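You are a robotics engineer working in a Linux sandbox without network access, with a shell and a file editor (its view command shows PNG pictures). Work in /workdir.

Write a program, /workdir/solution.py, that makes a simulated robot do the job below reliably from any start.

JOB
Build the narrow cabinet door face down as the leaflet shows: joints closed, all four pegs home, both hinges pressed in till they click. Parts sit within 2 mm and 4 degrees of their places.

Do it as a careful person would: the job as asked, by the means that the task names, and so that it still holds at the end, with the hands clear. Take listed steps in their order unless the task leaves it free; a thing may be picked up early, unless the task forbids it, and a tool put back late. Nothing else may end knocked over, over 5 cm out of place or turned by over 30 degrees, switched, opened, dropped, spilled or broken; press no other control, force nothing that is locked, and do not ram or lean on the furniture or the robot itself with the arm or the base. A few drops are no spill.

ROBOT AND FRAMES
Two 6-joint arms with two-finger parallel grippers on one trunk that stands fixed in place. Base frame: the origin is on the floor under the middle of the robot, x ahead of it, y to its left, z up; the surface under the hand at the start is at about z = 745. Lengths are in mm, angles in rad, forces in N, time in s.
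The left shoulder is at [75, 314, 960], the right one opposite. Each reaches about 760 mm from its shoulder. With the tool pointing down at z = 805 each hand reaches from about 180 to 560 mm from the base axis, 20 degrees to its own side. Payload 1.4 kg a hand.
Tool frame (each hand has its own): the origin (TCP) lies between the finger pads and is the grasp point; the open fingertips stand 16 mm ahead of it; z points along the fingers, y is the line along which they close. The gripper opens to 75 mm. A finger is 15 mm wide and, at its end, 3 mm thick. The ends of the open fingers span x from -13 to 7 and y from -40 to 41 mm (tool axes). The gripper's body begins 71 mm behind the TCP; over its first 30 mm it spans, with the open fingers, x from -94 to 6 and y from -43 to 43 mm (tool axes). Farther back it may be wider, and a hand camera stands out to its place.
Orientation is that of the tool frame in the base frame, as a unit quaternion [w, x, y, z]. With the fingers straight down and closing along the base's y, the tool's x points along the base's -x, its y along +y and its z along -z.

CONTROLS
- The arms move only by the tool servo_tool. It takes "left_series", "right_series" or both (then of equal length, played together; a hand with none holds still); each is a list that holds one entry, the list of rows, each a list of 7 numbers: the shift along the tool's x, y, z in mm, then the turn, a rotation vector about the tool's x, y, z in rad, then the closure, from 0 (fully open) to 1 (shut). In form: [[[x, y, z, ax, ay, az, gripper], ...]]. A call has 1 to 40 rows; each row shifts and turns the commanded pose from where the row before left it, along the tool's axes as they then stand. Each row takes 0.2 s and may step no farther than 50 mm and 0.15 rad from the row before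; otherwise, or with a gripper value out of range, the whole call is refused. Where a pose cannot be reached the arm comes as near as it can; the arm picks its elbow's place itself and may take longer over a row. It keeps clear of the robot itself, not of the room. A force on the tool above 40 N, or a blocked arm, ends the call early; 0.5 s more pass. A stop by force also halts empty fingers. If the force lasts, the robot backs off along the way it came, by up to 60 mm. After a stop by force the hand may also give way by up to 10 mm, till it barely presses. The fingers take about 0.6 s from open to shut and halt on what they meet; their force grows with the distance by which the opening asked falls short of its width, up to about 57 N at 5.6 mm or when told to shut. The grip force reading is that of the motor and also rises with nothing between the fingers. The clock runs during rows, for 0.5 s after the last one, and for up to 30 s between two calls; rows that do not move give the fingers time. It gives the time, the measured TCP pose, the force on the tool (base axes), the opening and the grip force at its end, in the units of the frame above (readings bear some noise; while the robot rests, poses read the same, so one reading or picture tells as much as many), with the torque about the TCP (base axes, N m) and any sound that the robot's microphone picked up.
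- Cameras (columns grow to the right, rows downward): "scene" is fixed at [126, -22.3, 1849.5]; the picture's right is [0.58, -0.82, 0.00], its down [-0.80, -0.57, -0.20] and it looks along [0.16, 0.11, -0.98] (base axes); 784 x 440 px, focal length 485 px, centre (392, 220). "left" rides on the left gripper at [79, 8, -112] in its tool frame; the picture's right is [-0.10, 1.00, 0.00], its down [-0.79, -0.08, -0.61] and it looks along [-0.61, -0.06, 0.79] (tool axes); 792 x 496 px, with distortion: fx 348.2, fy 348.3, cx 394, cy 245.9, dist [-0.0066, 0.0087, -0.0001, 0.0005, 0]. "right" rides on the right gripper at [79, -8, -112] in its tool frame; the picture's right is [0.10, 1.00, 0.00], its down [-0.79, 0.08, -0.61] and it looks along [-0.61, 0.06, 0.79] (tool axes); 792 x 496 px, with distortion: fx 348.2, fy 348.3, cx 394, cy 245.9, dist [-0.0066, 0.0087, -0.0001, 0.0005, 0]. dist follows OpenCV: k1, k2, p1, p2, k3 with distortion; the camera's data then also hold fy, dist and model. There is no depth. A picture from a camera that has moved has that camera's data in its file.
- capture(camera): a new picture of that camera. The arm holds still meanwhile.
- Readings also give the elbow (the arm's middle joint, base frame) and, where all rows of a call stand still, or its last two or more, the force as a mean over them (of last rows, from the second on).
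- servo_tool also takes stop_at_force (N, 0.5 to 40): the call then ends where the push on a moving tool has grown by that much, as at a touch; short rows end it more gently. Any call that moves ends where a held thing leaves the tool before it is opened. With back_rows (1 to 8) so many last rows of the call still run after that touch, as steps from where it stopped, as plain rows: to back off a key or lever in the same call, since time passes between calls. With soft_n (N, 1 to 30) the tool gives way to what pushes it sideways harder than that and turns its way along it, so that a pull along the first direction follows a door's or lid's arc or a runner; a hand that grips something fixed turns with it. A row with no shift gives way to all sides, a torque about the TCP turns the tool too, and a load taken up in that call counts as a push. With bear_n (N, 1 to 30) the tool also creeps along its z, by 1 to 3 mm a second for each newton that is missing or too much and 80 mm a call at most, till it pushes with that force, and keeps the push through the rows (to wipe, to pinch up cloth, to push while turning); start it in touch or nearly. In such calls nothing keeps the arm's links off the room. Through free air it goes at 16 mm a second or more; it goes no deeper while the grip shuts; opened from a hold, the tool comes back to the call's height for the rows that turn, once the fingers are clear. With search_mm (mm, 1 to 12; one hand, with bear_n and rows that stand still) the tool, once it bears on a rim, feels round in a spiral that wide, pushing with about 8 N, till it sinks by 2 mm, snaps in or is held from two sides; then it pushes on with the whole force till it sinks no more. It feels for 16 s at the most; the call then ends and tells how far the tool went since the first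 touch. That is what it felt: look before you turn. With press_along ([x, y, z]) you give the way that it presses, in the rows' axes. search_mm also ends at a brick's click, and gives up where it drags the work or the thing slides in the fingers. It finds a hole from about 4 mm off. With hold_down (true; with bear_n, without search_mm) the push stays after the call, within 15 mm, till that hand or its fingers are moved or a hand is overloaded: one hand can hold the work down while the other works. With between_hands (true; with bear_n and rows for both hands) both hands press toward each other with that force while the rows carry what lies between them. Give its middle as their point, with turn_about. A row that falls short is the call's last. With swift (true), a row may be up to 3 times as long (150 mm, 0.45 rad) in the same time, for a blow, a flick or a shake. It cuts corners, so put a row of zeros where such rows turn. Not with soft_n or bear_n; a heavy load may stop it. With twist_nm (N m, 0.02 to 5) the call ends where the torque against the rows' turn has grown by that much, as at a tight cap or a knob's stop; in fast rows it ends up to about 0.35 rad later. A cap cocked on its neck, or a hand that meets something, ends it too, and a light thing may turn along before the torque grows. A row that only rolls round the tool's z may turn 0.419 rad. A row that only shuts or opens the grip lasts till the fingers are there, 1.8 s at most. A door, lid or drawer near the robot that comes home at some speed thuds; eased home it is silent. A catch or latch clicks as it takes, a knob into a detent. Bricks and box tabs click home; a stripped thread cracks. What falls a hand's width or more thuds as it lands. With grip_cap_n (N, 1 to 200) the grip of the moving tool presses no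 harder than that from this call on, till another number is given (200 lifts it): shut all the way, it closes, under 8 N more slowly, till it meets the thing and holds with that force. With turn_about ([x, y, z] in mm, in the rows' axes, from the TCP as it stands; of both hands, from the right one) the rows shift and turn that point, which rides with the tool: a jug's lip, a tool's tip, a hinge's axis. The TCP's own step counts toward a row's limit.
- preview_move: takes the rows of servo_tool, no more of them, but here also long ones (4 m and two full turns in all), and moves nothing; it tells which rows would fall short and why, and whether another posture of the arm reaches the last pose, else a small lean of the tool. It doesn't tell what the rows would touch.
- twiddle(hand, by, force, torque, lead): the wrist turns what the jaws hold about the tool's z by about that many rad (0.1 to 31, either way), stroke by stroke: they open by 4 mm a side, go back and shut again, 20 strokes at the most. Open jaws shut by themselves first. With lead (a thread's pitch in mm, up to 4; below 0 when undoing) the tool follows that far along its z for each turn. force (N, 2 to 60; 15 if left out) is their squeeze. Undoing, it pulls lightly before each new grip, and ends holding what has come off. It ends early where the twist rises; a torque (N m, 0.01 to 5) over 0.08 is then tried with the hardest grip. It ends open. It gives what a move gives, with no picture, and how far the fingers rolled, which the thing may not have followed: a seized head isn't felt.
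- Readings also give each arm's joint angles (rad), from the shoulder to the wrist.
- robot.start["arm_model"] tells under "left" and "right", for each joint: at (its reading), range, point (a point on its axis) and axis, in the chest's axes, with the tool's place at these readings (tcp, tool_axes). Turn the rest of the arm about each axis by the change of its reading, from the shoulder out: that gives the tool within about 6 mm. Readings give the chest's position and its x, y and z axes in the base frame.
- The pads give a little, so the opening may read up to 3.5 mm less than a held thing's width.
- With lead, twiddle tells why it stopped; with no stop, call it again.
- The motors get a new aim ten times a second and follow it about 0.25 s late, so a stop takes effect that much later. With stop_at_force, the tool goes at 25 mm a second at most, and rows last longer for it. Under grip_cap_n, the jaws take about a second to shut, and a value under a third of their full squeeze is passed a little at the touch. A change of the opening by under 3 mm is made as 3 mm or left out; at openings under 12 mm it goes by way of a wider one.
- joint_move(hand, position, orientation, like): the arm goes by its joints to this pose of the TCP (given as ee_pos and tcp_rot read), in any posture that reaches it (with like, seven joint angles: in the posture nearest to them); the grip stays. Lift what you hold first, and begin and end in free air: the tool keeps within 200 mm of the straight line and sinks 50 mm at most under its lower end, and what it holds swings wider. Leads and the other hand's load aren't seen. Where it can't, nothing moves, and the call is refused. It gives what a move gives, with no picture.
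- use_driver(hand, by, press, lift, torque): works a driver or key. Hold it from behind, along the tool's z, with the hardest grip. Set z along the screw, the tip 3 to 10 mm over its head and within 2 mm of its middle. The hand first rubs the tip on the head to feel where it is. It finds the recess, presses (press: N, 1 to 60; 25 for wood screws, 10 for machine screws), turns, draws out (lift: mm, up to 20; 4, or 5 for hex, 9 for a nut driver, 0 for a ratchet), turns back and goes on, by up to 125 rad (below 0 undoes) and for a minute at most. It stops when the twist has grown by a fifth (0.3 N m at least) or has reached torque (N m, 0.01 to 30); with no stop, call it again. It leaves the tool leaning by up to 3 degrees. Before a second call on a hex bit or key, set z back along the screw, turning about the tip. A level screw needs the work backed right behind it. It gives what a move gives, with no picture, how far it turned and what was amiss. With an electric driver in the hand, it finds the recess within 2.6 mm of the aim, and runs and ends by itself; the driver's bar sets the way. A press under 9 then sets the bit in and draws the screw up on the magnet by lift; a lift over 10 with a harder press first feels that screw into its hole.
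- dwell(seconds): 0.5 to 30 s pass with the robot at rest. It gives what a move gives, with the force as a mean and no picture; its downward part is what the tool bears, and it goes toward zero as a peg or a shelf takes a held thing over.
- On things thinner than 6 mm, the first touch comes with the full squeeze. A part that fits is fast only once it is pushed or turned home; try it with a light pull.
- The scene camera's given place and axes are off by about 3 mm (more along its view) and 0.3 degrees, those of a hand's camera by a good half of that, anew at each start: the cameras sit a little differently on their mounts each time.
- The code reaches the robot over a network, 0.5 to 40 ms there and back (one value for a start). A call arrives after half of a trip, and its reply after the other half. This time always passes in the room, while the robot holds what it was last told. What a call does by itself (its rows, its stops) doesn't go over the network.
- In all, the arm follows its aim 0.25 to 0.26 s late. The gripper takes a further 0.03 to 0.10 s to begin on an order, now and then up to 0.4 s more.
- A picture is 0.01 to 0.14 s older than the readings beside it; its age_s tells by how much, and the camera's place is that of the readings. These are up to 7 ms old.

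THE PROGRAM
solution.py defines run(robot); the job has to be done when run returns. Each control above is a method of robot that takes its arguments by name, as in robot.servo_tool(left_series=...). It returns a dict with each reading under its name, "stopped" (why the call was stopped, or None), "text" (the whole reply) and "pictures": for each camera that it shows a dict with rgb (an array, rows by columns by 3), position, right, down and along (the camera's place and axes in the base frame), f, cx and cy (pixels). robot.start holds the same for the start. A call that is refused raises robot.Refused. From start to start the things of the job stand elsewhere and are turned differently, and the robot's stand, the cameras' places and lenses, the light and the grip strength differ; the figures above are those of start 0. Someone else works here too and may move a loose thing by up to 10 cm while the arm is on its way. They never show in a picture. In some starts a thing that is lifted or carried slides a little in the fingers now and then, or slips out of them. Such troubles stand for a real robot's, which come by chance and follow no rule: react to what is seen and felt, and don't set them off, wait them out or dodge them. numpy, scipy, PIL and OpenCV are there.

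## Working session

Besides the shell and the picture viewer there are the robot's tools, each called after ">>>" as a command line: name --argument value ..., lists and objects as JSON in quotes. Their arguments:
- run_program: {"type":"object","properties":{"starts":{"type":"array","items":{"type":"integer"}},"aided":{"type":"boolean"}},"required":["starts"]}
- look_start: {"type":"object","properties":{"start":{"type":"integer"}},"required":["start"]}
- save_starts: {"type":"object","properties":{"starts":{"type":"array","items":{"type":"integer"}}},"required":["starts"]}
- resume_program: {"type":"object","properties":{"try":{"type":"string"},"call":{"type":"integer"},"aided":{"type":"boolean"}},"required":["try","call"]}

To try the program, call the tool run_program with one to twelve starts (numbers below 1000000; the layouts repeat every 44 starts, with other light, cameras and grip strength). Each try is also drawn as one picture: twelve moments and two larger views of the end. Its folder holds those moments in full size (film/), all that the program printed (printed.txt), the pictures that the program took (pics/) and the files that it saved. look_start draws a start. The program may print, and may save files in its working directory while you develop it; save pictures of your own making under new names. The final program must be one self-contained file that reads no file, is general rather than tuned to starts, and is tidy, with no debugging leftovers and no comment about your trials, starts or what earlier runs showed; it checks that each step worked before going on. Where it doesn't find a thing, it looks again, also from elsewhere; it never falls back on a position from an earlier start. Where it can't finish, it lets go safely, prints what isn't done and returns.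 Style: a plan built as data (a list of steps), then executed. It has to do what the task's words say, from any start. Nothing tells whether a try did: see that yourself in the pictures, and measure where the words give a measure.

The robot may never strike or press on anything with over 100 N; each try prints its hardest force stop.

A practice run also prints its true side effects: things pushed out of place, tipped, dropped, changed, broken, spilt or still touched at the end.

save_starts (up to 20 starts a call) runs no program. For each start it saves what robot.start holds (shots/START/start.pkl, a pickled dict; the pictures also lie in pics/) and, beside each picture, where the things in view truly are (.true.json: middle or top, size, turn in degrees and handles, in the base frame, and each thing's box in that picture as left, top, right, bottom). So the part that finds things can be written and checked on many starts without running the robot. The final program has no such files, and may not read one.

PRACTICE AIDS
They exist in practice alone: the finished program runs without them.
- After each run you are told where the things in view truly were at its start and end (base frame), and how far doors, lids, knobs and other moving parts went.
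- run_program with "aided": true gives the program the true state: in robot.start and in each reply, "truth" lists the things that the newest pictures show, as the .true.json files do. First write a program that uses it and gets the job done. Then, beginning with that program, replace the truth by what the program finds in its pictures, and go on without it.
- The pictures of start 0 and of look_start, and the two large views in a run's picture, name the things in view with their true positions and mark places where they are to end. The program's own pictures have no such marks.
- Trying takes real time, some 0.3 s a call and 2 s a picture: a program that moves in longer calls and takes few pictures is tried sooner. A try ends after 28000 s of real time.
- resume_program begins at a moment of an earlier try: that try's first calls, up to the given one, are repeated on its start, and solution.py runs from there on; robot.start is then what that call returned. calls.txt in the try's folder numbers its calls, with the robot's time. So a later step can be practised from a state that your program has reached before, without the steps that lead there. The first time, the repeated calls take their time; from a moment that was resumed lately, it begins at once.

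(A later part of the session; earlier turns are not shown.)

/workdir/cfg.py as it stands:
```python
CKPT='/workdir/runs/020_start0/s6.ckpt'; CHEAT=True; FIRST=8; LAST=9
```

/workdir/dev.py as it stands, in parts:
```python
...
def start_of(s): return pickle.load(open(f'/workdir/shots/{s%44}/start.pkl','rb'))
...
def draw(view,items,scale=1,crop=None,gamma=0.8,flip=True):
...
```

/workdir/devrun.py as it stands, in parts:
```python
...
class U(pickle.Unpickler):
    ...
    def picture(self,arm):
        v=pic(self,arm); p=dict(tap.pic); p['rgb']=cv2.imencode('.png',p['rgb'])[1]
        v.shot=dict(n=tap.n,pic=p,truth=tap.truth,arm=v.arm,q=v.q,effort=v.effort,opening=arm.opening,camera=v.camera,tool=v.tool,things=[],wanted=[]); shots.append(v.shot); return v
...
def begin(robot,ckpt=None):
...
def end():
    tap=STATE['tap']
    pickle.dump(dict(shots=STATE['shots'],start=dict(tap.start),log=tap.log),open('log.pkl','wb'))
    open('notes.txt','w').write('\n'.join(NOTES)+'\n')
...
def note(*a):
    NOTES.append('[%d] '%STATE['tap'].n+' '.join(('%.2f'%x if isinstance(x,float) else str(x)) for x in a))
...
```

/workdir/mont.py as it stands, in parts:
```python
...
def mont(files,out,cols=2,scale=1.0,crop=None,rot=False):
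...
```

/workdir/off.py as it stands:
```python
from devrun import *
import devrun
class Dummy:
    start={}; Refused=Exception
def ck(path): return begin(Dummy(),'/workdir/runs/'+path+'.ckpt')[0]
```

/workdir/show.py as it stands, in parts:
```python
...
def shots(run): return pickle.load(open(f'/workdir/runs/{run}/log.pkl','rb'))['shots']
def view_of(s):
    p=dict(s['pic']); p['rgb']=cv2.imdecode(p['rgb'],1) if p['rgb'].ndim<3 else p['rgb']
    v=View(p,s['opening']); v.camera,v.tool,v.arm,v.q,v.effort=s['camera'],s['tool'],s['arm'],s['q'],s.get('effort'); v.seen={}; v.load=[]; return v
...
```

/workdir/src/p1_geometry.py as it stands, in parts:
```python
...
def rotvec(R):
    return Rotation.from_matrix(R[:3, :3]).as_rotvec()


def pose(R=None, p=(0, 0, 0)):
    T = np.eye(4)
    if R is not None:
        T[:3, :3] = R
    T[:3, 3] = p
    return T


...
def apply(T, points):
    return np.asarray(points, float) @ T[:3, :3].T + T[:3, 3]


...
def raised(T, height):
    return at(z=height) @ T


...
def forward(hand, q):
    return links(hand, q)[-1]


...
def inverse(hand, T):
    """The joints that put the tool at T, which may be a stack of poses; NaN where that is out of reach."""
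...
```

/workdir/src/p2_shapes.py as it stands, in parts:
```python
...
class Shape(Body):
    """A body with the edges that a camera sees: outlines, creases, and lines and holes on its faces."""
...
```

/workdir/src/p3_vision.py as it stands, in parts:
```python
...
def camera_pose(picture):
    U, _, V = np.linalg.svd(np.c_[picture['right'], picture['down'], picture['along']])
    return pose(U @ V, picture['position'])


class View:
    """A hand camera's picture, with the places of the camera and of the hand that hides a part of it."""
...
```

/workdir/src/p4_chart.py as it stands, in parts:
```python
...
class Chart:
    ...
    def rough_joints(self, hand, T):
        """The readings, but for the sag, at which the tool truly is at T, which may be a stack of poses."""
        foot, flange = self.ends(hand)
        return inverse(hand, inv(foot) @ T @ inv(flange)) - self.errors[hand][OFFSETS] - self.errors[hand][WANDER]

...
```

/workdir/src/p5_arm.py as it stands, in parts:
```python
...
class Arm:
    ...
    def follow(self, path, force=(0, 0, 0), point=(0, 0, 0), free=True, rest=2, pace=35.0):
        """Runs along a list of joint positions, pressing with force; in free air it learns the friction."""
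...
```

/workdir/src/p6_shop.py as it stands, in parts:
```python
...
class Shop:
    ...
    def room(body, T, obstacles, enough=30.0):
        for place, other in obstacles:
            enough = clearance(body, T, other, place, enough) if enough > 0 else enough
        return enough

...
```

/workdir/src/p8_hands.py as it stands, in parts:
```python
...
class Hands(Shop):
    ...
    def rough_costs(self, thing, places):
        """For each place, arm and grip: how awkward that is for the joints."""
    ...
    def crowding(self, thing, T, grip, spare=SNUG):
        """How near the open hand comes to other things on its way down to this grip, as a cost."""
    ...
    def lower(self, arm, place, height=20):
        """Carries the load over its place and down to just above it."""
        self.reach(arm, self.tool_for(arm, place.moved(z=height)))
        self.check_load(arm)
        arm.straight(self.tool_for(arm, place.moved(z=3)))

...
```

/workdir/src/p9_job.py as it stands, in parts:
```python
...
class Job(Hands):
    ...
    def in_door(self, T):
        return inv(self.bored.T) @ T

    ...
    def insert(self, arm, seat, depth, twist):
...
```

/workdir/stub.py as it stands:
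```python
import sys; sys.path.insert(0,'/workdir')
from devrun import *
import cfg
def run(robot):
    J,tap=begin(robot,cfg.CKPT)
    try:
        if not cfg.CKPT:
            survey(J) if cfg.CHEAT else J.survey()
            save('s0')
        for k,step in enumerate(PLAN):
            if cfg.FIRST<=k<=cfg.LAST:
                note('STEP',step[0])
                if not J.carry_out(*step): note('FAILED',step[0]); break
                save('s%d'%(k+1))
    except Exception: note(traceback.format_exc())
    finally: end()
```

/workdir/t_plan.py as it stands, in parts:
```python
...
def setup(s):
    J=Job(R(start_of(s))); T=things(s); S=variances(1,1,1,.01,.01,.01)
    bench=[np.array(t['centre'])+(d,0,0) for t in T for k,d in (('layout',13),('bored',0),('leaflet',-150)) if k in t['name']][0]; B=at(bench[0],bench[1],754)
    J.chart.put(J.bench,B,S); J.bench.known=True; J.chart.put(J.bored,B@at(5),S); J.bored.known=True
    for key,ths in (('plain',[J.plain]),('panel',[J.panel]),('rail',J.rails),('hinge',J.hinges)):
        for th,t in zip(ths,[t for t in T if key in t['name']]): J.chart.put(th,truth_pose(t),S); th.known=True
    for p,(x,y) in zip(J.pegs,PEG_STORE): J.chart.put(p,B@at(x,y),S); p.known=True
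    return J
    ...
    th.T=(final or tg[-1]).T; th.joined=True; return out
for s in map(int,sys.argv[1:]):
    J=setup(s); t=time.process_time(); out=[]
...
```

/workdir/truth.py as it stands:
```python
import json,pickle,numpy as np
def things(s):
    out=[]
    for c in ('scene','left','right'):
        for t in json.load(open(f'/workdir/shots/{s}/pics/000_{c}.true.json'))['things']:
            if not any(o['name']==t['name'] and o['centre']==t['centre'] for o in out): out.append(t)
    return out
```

```bash
cd /workdir; sed -i 's/^for s in map(int,sys.argv\[1:\]):/for s in map(int,sys.argv[1:] if __name__=="__main__" else []):/' t_plan.py; cat > /tmp/t.py <<'EOF'
from t_plan import *
for s,xy in ((0,(-250,205)),(1,(-210,301)),(7,(-208,279)),(11,(-185,311)),(22,(-232,273)),(23,(-302,174)),(37,(-238,262)),(41,(-208,303)),(42,(-242,195)),(1,(-259,-214))):
    J=setup(s); h=min(J.hinges+J.rails,key=lambda h:np.linalg.norm(J.in_door(h.T)[:2,3]-xy)); J.plain.known=False
    for o in J.hinges+J.rails: o.known=o is h
    n=len(h.grips); c=J.rough_costs(h,[h.T])[0]; ok=np.flatnonzero(np.isfinite(c))
    good=[k for k in ok if np.isfinite(J.crowding(h,h.T,h.grips[k%n]))]
    print(s,h.T[:3,3].round(),'rough',len(ok),'good',len(good))
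    rows=[]
    for k,g in enumerate(h.grips):
        T=h.T@g.T
        if np.isfinite(J.crowding(h,h.T,g)):
            for hand in SIDE:
                q=np.array([J.chart.rough_joints(hand,raised(T,z)) for z in (0,45)]); room=np.minimum(q-np.maximum(JOINT_LOW,(-9,-9,.45,-9,-9,-9)),JOINT_HIGH-q).min(0)
                if not np.isnan(room).any(): rows.append((room.min(),hand,room.argmin(),apply(inv(h.T),apply(T,FINGERTIP)).round(),round(np.degrees(np.arctan2(g.T[0,2],-g.T[2,2]))),round(g.T[1,1]),q[0]))
    for r in sorted(rows,key=lambda r:-r[0])[:2]: print('    %.2f'%r[0],*r[1:])
EOF
python3 - < /tmp/t.py
```

```text
0 [256. 251. 777.] rough 4 good 0
1 [246. 397. 776.] rough 11 good 0
7 [297. 225. 776.] rough 14 good 0
    -0.88 left 5 [-4.  0. 34.] -110 -1 [ 0.36  0.09  2.64  0.49 -0.02 -2.94]
    -0.91 left 5 [-4.  0. 51.] -120 -1 [ 0.34  0.2   2.54  0.66 -0.05 -2.96]
11 [275. 372. 776.] rough 17 good 0
    -0.45 left 5 [-5.  0. 43.] -120 -1 [-0.22  0.16  2.58  0.61 -0.16 -2.51]
    -0.47 left 5 [-4.  0. 35.] -120 -1 [-0.25  0.16  2.55  0.64 -0.15 -2.53]
22 [274. 369. 776.] rough 40 good 0
    -0.41 left 5 [-5.  0. 44.] -130 -1 [-0.34  0.26  2.48  0.72  0.26  2.47]
23 [154. 270. 764.] rough 38 good 0
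37 [227. 215. 776.] rough 52 good 0
41 [247. 299. 776.] rough 59 good 0
42 [319. 302. 775.] rough 10 good 0
    -1.06 left 5 [-4.  0. 33.] -100 -1 [ 0.   -0.01  2.93 -0.01  0.   -3.12]
    -1.07 left 5 [-4.  0. 34.] -110 -1 [-0.    0.06  2.75  0.28  0.   -3.12]
1 [ 197. -118.  754.] rough 17 good 0
```

```bash
cd /workdir; cat > solution.py <<'EOF'
import sys; sys.path.insert(0,'/workdir')
from devrun import *
def run(robot):
    J,tap=begin(robot)
    try:
        arm=J.arms[0]
        for T in (pose(rz(-1.45)@ry(-.9)@DOWN,(330,-330,930)),pose(rz(1.7)@ry(-.9)@DOWN,(290,-330,900)),pose(rz(1.7)@ry(-.7)@DOWN,(330,-300,1000)),pose(ry(.9)@DOWN,(330,-200,930))):
            q=inverse('right',T); note(q)
            if not np.isnan(q).any() and (q>JOINT_LOW).all() and (q<JOINT_HIGH).all():
                arm.follow([q]); J.picture(arm)
        arm.follow([inverse('right',pose(DOWN,(330,-200,900)))])
        here=forward('right',arm.aim)
        for yaw,pitch,z in ((90,0,775),(90,30,775),(0,0,775),(0,30,775),(0,0,900),(0,0,960)):
            for x in range(280,130,-10):
                R=rz(yaw*DEG)@ry(pitch*DEG)@DOWN; rows=[]; cur=here
                for T in (pose(R,(330,-118,z)),pose(R,(x,-118,z))):
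                    s=inv(cur)@T; rows.append([*map(float,s[:3,3]),*map(float,rotvec(s)),0.]); cur=T
                r=robot.preview_move(right_series=[rows])
                if 'short' in r['text'] and 'no row' not in r['text'].lower() or x==140: note(yaw,pitch,z,x,r['text'][:330]); break
    except Exception: note(traceback.format_exc())
    finally: end()
EOF
```

```text
(no output)
```

>>> run_program --starts '[1]' --aided true

```text
start 1: the program ran to its end; ended at 11 s after 74 calls; force stops 0; side effects: none; picture: runs/023_start1/film.png
truly, at the start (base frame, mm): bored stile middle [451.0, 96.0, 763.0], turned -90.0 degrees; plain stile middle [363.0, 498.0, 763.0], turned -14.0 degrees; door rail middle [197.0, -118.0, 763.0], turned -169.0 degrees; door rail middle [260.0, -239.0, 763.0], turned 90.0 degrees; raised door panel middle [405.0, -189.0, 760.0], turned -90.0 degrees; walnut peg middle [401.0, 376.0, 772.0], turned -90.0 degrees; walnut peg middle [401.0, 331.0, 772.0], turned -90.0 degrees; walnut peg middle [451.0, 376.0, 772.0], turned -90.0 degrees; walnut peg middle [451.0, 331.0, 772.0], turned -90.0 degrees; press-in hinge middle [225.0, 370.0, 766.0], turned -38.0 degrees; press-in hinge middle [320.0, 354.0, 790.0], turned -90.0 degrees; door layout board middle [438.0, 96.0, 756.0], turned -90.0 degrees; cabinet door leaflet middle [601.0, 96.0, 887.0], turned -90.0 degrees
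truly, at the end (base frame, mm): bored stile middle [451.0, 96.0, 763.0], turned -90.0 degrees; plain stile middle [363.0, 498.0, 763.0], turned -14.0 degrees; door rail middle [197.0, -118.0, 763.0], turned -169.0 degrees; door rail middle [260.0, -239.0, 763.0], turned 90.0 degrees; raised door panel middle [405.0, -189.0, 760.0], turned -90.0 degrees; walnut peg middle [401.0, 376.0, 772.0], turned -90.0 degrees; walnut peg middle [401.0, 331.0, 772.0], turned -90.0 degrees; walnut peg middle [451.0, 376.0, 772.0], turned -90.0 degrees; walnut peg middle [451.0, 331.0, 772.0], turned -90.0 degrees; press-in hinge middle [225.0, 370.0, 766.0], turned -38.0 degrees; press-in hinge middle [320.0, 354.0, 790.0], turned -90.0 degrees; folded orange t-shirt middle [354.0, -481.0, 774.0], turned -89.0 degrees; folded orange t-shirt middle [362.0, -478.0, 754.0], turned -91.0 degrees; door layout board middle [438.0, 96.0, 756.0], turned -90.0 degrees; cabinet door leaflet middle [601.0, 96.0, 887.0], turned -90.0 degrees
```

```bash
cd /workdir; cp stub.py solution.py; cat runs/023_start1/notes.txt; rm -f v/a.png; python3 - <<'EOF'
from show import *
from dev import start_of
S=Shape(SHELF.solids,step=3,bright=False); ims=[]
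for s in shots('023_start1'):
    v=view_of(s); ims.append(draw(v,[(S,np.eye(4),(0,255,0))],gamma=.6))
p=start_of(1)['pictures']['scene']; v=View(p,75); v.hand=[]; v.camera=camera_pose(p); ims.append(cv2.resize(draw(v,[(S,np.eye(4),(0,255,0))],gamma=.6,flip=False),(792,496)))
mont(ims,'v/a.png',2)
EOF
```

```text
[0] [0.27 0.09 2.06 1.19 0.89 1.81]
[2] [-0.5   0.29  1.99  1.49 -0.69 -2.43]
[2] [-0.26  0.15  1.64  1.66 -0.64 -2.06]
[2] [ 0.23  1.05  0.95  2.03 -0.18  0.14]
[3] 90 0 775 220 right hand would fall short: row 2 (row 2: the arm would meet the robot's body; short by 8.0 mm and 0.0 rad; no clear posture reaches the last pose from here; it does with the tool turned by [-0.192, 0.192, 0.0] rad about the base axes)
[3] 90 30 775 220 right hand would fall short: row 2 (row 2: the arm would meet the robot's body; short by 8.0 mm and 0.0 rad; no clear posture reaches the last pose from here; it does with the tool turned by [-0.192, 0.157, -0.087] rad about the base axes)
[3] 0 0 775 160 right hand would fall short: row 2 (row 2: the arm would meet the robot's body; short by 10.0 mm and 0.0 rad; no clear posture reaches the last pose from here; it does with the tool turned by [0.0, 0.524, 0.0] rad about the base axes)
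[3] 0 30 775 150 right hand would fall short: row 2 (row 2: the arm would meet the robot's body; short by 10.0 mm and 0.0 rad; no clear posture reaches the last pose from here; it does with the tool turned by [0.0, 0.524, 0.0] rad about the base axes)
[3] 0 0 900 140 every row is in reach
[3] 0 0 960 140 every row is in reach
```

View /workdir/v/a.png

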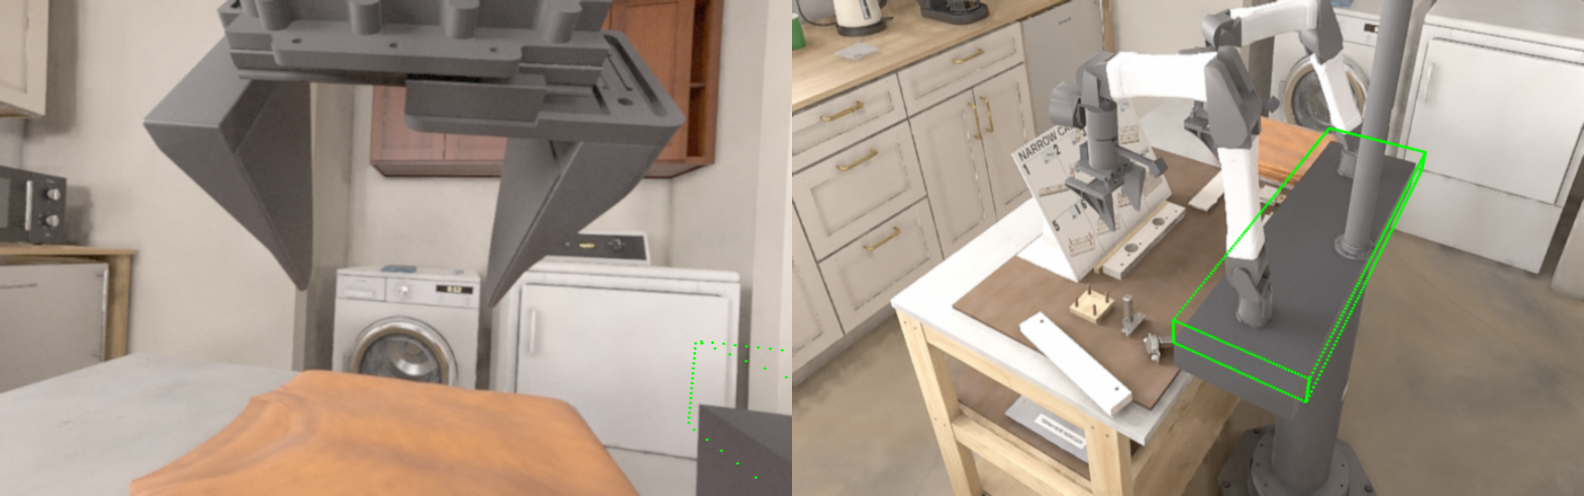

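```bash
cd /workdir; ls; wc -l src/*.py; cat cfg.py; cat src/p1_geometry.py src/p2_shapes.py
```

```text
__pycache__
cfg.py
dev.py
devrun.py
ed.py
kin.py
mont.py
nt.sh
off.py
old
pics
replay.py
runs
shapes.py
shots
show.py
solution.py
src
start0
stub.py
t2.py
t_dims.py
t_fing.py
t_groove.py
t_plan.py
t_survey.py
truth.py
v
vis.py
  155 src/p1_geometry.py
  176 src/p2_shapes.py
  172 src/p3_vision.py
  144 src/p4_chart.py
  185 src/p5_arm.py
  381 src/p6_shop.py
   48 src/p7_parts.py
  281 src/p8_hands.py
  286 src/p9_job.py
 1828 total
CKPT='/workdir/runs/020_start0/s6.ckpt'; CHEAT=True; FIRST=8; LAST=9
"""Builds the narrow cabinet door: rails, panel, plain stile, pegs and hinges, in the leaflet's order.

Lengths are in mm, angles in rad and forces in N. The door frame has its origin under the middle of the
bored stile, x toward the fence, y to the left and z up.
"""
import itertools

import cv2
import numpy as np
from scipy.sparse.csgraph import dijkstra
from scipy.spatial import ConvexHull
from scipy.spatial.transform import Rotation


class Setback(Exception):
    """An attempt did not work; the step may be tried again."""


# ---------------------------------------------------------------- poses

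DOWN = np.diag([-1.0, 1.0, -1.0])
UP = np.array([0.0, 0.0, 1.0])
DEG = np.pi / 180


def rx(a):
    c, s = np.cos(a), np.sin(a)
    return np.array([[1, 0, 0], [0, c, -s], [0, s, c]])


def ry(a):
    c, s = np.cos(a), np.sin(a)
    return np.array([[c, 0, s], [0, 1, 0], [-s, 0, c]])


def rz(a):
    c, s = np.cos(a), np.sin(a)
    return np.array([[c, -s, 0], [s, c, 0], [0, 0, 1]])


def rot(vector):
    return cv2.Rodrigues(np.array(vector, float))[0]


def rotvec(R):
    return Rotation.from_matrix(R[:3, :3]).as_rotvec()


def pose(R=None, p=(0, 0, 0)):
    T = np.eye(4)
    if R is not None:
        T[:3, :3] = R
    T[:3, 3] = p
    return T


def at(x=0.0, y=0.0, z=0.0, yaw=0.0):
    return pose(rz(yaw), (x, y, z))


def inv(T):
    return pose(T[:3, :3].T, -T[:3, :3].T @ T[:3, 3])


def apply(T, points):
    return np.asarray(points, float) @ T[:3, :3].T + T[:3, 3]


def unit(v):
    return v / (np.linalg.norm(v, axis=-1, keepdims=True) + 1e-12)


def nudge(T, x):
    """T shifted by x[:3] and turned about its own origin by x[3:], both along the outer axes."""
    return pose(rot(x[3:6]) @ T[:3, :3], T[:3, 3] + x[:3])


def gap(A, B):
    """The nudge that takes A to B."""
    return np.r_[B[:3, 3] - A[:3, 3], rotvec(B[:3, :3] @ A[:3, :3].T)]


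def raised(T, height):
    return at(z=height) @ T


def yaw_of(T):
    return np.arctan2(-T[0, 1], T[1, 1])


def tilt_of(T):
    return np.arccos(np.clip(T[2, 2], -1, 1))


def levers(frames, axes, point):
    """How a body at point moves when it is turned about each axis through each frame's origin."""
    axes = np.array(axes)
    return np.vstack([np.cross(axes, point - np.array([F[:3, 3] for F in frames])).T, axes.T])


def carried(A, B):
    """The nudge that B gets from a nudge of A, if it rides on A."""
    return np.hstack([np.eye(6, 3), levers([A] * 3, np.eye(3), B[:3, 3])])


# ---------------------------------------------------------------- arm kinematics

SIDE = {'left': 1, 'right': -1}
JOINT_LOW = np.array([-2.583, -1.535, 0.035, -1.535, -1.535, -2.059])
JOINT_HIGH = np.array([3.019, 2.059, 3.054, 1.535, 1.535, 2.059])
STIFFNESS = np.array([80.0, 80.0, 80.0, 10.0, 10.0, 10.0])
WRIST = np.array([-44.0, 0.0, -166.3])


def read_joints(reply, hand):
    return np.array(reply[hand + '_joint angles'])[[0, 1, 3, 4, 5, 6]] - (0, 0, 0, 0, np.pi / 2, 0)


def links(hand, q):
    """The frames of the six joints and of the tool."""
    s = SIDE[hand]
    frames = [pose(rz(-s * q[0]), (60, 300 * s, 960))]
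    for R, p in ((ry(q[1]), (20, 0, 0)), (ry(q[2] - np.pi / 2), (0, 0, 264)), (ry(q[3] - np.pi / 2), (245, 0, 60)),
                 (rx(s * q[4]), (0, 0, -74)), (rz(s * q[5]), (0, 0, 0)), (DOWN, (-44, 0, -166.3))):
        frames.append(frames[-1] @ pose(R, p))
    return frames


def forward(hand, q):
    return links(hand, q)[-1]


def jacobian(hand, q, point):
    """How a point of the tool frame moves and turns with each joint."""
    s, L = SIDE[hand], links(hand, q)
    axes = [-s * L[0][:3, 2], L[1][:3, 1], L[2][:3, 1], L[3][:3, 1], s * L[4][:3, 0], s * L[5][:3, 2]]
    return levers(L[:6], axes, apply(L[6], point))


def inverse(hand, T):
    """The joints that put the tool at T, which may be a stack of poses; NaN where that is out of reach."""
    s = SIDE[hand]
    wx, wy, wz = np.moveaxis(T[..., :3, :3] @ WRIST + T[..., :3, 3] - (60, 300 * s, 960), -1, 0)
    azimuth = np.arctan2(wy, wx)
    M, c, n = T[..., :3, :3] @ DOWN, np.cos(azimuth)[..., None], np.sin(azimuth)[..., None]
    out, across = c * M[..., 0, :] + n * M[..., 1, :], c * M[..., 1, :] - n * M[..., 0, :]
    pitch, lean = np.arctan2(out[..., 2], M[..., 2, 2]), -np.arcsin(np.clip(across[..., 2], -1, 1))
    x, z = np.hypot(wx, wy) - 20 + 74 * np.sin(pitch), wz + 74 * np.cos(pitch)
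    upper, fore = 264, np.hypot(245, 60)
    cosine = (x * x + z * z - upper ** 2 - fore ** 2) / (2 * upper * fore)
    bend = np.arccos(np.where(abs(cosine) > 1, np.nan, cosine))
    shoulder = np.arctan2(x, z) - np.arctan2(fore * np.sin(bend), upper + fore * cosine)
    elbow = bend + np.arctan2(60, 245)
    roll = np.arctan2(across[..., 0], across[..., 1])
    return np.stack([-s * azimuth, shoulder, elbow, pitch - shoulder - elbow + np.pi, s * lean, s * roll], -1)
from p1_geometry import *
# ---------------------------------------------------------------- shapes


class Solid:
    """A convex body: its planes, and its edges with the normals of the two faces that meet there."""

    def __init__(self, corners):
        self.corners = np.array(corners, float)
        hull = ConvexHull(self.corners)
        faces = hull.equations
        self.planes = np.unique(np.round(faces, 5), axis=0)
        self.edges = [(*self.corners[np.delete(triangle, k)], faces[i, :3], faces[j, :3])
                      for i, (triangle, neighbours) in enumerate(zip(hull.simplices, hull.neighbors))
                      for k, j in enumerate(neighbours) if j > i and faces[i, :3] @ faces[j, :3] < 0.9999]

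    def distance(self, points):
        return (points @ self.planes[:, :3].T + self.planes[:, 3]).max(1)

    def hides(self, eye, points, grow=-0.3):
        normals = self.planes[:, :3]
        slope = (points - eye) @ normals.T
        cut = -(normals @ eye + self.planes[:, 3] - grow) / np.where(slope == 0, 1e-9, slope)
        enter, leave = np.where(slope < 0, cut, 0).max(1), np.where(slope >= 0, cut, 1).min(1)
        return np.maximum(enter, 0) < np.minimum(leave, 1)


class Blot:
    """A dark hole, in front of which a dark thing's outline cannot be told."""

    def __init__(self, x, y, z, radius):
        self.centre, self.radius = np.array([x, y, z], float), radius

    def hides(self, eye, points, grow):
        return np.linalg.norm(np.cross(unit(points - eye), self.centre - eye), axis=1) < self.radius + grow


def box(xs, ys, zs):
    return Solid(list(itertools.product(xs, ys, zs)))


def drum(x, y, rings, sides=20):
    angles = np.arange(sides) * 2 * np.pi / sides
    return Solid([(x + r * np.cos(a), y + r * np.sin(a), z) for r, z in rings for a in angles])


class Body:
    """Convex solids with points along their edges, to measure clearances."""

    def __init__(self, solids, step=7.0):
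        self.solids = solids
        self.corners = np.vstack([s.corners for s in solids])
        inner = [a + t * (b - a) for s in solids for a, b, _, _ in s.edges
                 for t in np.linspace(0, 1, int(np.linalg.norm(b - a) / step) + 2)[1:-1]]
        self.points = np.vstack([self.corners] + inner)
        self.low, self.high = self.corners.min(0), self.corners.max(0)
        self.middle, self.radius = (self.low + self.high) / 2, np.linalg.norm(self.high - self.low) / 2

    def distance(self, points, enough):
        near = points[(np.maximum(self.low - points, points - self.high) < enough).all(1)]
        return min([enough] + [s.distance(near).min() for s in self.solids]) if len(near) else enough


def clearance(a, place_a, b, place_b, enough=30.0):
    """The distance between two bodies, below zero where they overlap, and no more than enough."""
    T = inv(place_b) @ place_a
    middle = apply(T, a.middle)
    if np.linalg.norm(middle - np.clip(middle, b.low, b.high)) > a.radius + enough:
        return enough
    return min(b.distance(apply(T, a.points), enough), a.distance(apply(inv(T), b.points), enough))


class Shape(Body):
    """A body with the edges that a camera sees: outlines, creases, and lines and holes on its faces."""
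    SMOOTH, CREASE, LINE, HOLE = range(4)

    def __init__(self, solids, holes=(), lines=(), step=3.0, bright=True):
        super().__init__(solids)
        self.bright, self.blots = bright, [Blot(*hole) for hole in holes]
        edges = [(a, b, n, m, (n - m) * np.sign(round(n[2] - m[2], 2)), self.CREASE if n @ m < 0.5 else self.SMOOTH)
                 for s in solids for a, b, n, m in s.edges]
        edges += [(np.array(a, float), np.array(b, float), n, n, light, self.LINE) for a, b, n, light in lines]
        rows = []
        for a, b, n, m, light, kind in edges:
            length = np.linalg.norm(b - a)
            count = max(1, round(min(length / step, 5 * np.sqrt(length / step))))
            rows += [np.r_[a + (k + 0.5) / count * (b - a), (b - a) / length, n, m, light, kind] for k in range(count)]
        for x, y, z, r in holes:
            for a in np.linspace(0, 2 * np.pi, int(np.clip(2.5 * r, 12, 32)), endpoint=False):
                c, s = np.cos(a), np.sin(a)
                rows.append(np.r_[x + r * c, y + r * s, z, -s, c, 0, UP, UP, c, s, 0, self.HOLE])
        rows = np.array(rows)
        outside = rows[:, :3] + 0.3 * unit(rows[:, 6:9] + rows[:, 9:12])
        rows = rows[np.all([s.distance(outside) > 0.12 for s in solids], 0) | (rows[:, 15] >= self.LINE)]
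        self.edge, self.tangent, self.face_a, self.face_b, self.light = np.split(rows[:, :15], 5, axis=1)
        self.kind = rows[:, 15]

    def seen_from(self, eye):
        """Which edge points show from eye, and toward which side of each the picture is lighter."""
        toward = unit(eye - self.edge)
        a, b = (self.face_a * toward).sum(1), (self.face_b * toward).sum(1)
        outline = (a > 0) != (b > 0)
        shows = outline | ((a > 0) & (b > 0) & (self.kind != self.SMOOTH))
        index = np.flatnonzero(shows & ((self.kind < self.LINE) | (a > 0.2)))
        for s in self.solids:
            index = index[~s.hides(eye, self.edge[index])]
        return index, np.where(outline[:, None], -(self.face_a + self.face_b), self.light)[index]


class Outline:
    """Lines that are seen whole, from one side."""
    bright = False

    def __init__(self, lines, step=2.0):
        pieces = [(a + t * (b - a), unit(b - a)) for line in lines for a, b in zip(line, line[1:])
                  for t in np.arange(0.5, np.linalg.norm(b - a), step) / np.linalg.norm(b - a)]
        self.edge, self.tangent = np.array(pieces).transpose(1, 0, 2)
        self.kind = np.full(len(pieces), Shape.LINE)

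    def seen_from(self, eye):
        return np.arange(len(self.edge)), 0 * self.edge


def stile_shape(bored):
    holes = [(-12, y, 19, 4.15) for y in (-124, 124)]
    if bored:
        holes += [(3.5, y, 19, 17.6) for y in (-62, 62)] + [(-6, y + d, 19, 4.15) for y in (-62, 62) for d in (-24.5, 24.5)]
    return Shape([box((-26, 26), (-150, 150), (0, 19))], holes, [((-26, -141, 13), (-26, 141, 13), (-1, 0, 0), UP)])


def rail_shape():
    tenons = [Solid([(s * x, y, 9.5 + z * half) for x, half in ((24, 3), (48, 3), (52, 1.5)) for y in (-17, 17) for z in (-1, 1)])
              for s in (1, -1)]
    body = [box((-24, 24), (-26, 26), (13, 19)), box((-24, 24), (-19, 26), (6, 13)), box((-24, 24), (-26, 26), (0, 6))]
    return Shape(body + tenons, [(x, 0, 12.5, 4.4) for x in (-38, 38)], step=2)


def hinge_shape():
    cup = [drum(0, 0, [(16, 0), (17.4, 2.2), (17.4, 12)], 24), drum(0, 0, [(18, 12), (18, 13)], 24)]
    flange = [box((-18.25, 0.5), (-32, 32), (12, 13))]
    dowels = [drum(-9.5, y, [(2.5, 0.5), (4.1, 3), (4.1, 12)], 10) for y in (-24.5, 24.5)]
    arm = [box((-4, 6.5), (-5.5, 5.5), (12, 23.5)), box((-5.5, 7.75), (-8, 8), (23.5, 72))]
    return Shape(cup + flange + dowels + arm, step=2, bright=False)


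BORED_STILE, PLAIN_STILE, RAIL, HINGE = stile_shape(True), stile_shape(False), rail_shape(), hinge_shape()
PANEL = Shape([box((-29.5, 29.5), (-103, 103), (6.5, 12)), box((-17, 17), (-91, 91), (0, 6.5))])
PEG = Shape([drum(0, 0, [(2.8, 0), (4, 2), (4, 34), (2.8, 36)], 12)], [(0, 0, 36, 2.9)], step=1.5, bright=False)

BOARD_Z = 754.0
BOARD, FENCE, PEG_BLOCK = box((-280.5, 254.5), (-410, 410), (-9, 0)), box((31.6, 46), (-160, 160), (0, 14)), box((-62, 12), (223, 292), (0, 12))
BENCH = Shape([BOARD, FENCE, PEG_BLOCK], step=5, bright=False)
PEG_STORE = [(-50, 235), (-50, 280), (0, 235), (0, 280)]
BENCH.blots = [Blot(x, y, 12, 4.6) for x, y in PEG_STORE]
LEAFLET = Body([Solid([(x, y, z) for x, z in ((52, 0), (218, 275), (250, 275), (250, 0)) for y in (-212, 212)])], 15)
TABLE = Body([box((-900, 900), (-900, 900), (-60, -9))], 2000)
GROUND, FITTINGS = Body([BOARD] + TABLE.solids, 2000), Body([FENCE, PEG_BLOCK])
BESIDE_BOARD = Body([box((-280, 250), (-800, -425), (-9, 40))], 25)
SHELF = Body([box((-100, 165), (-425, 425), (845, 895))], 15)

FINGER = np.array([(7, 0, 15), (7, 2.5, 15), (-6, 0, 16.4), (-6, 2.5, 16.4), (7, 25, -56), (7, 27, -72), (7, 0, -72),
                   (-60, 0, -50), (-60, 14, -50), (-62, 0, -72), (-62, 27, -72)], float)
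FINGER_OUTLINE = np.array([(-43.3, 0, -38), (-5.9, 0, 16.4), (7, 0.5, 13.8), (7, 2.1, 13.8), (7, 7, -13.2), (7, 18.2, -40)])
FINGERTIP = np.array([0.5, 0.0, 15.7])
FINGER_AXIS = np.array([0.3, 0.0, 0.954])
HANDS = {}


def hand_body(opening):
    """The gripper with its wrist and camera, in the tool frame; the camera comes last."""
    half = round(opening / 2)
    if half not in HANDS:
        fingers = [Solid((FINGER + (0, half, 0)) * (1, s, 1)) for s in (1, -1)]
        HANDS[half] = Body(fingers + [box((-94, 7), (-48, 48), (-104, -64)), drum(-44, 0, [(36, -104), (36, -200)], 8),
                                      box((0, 98), (-26, 26), (-140, -94))])
    return HANDS[half]
```

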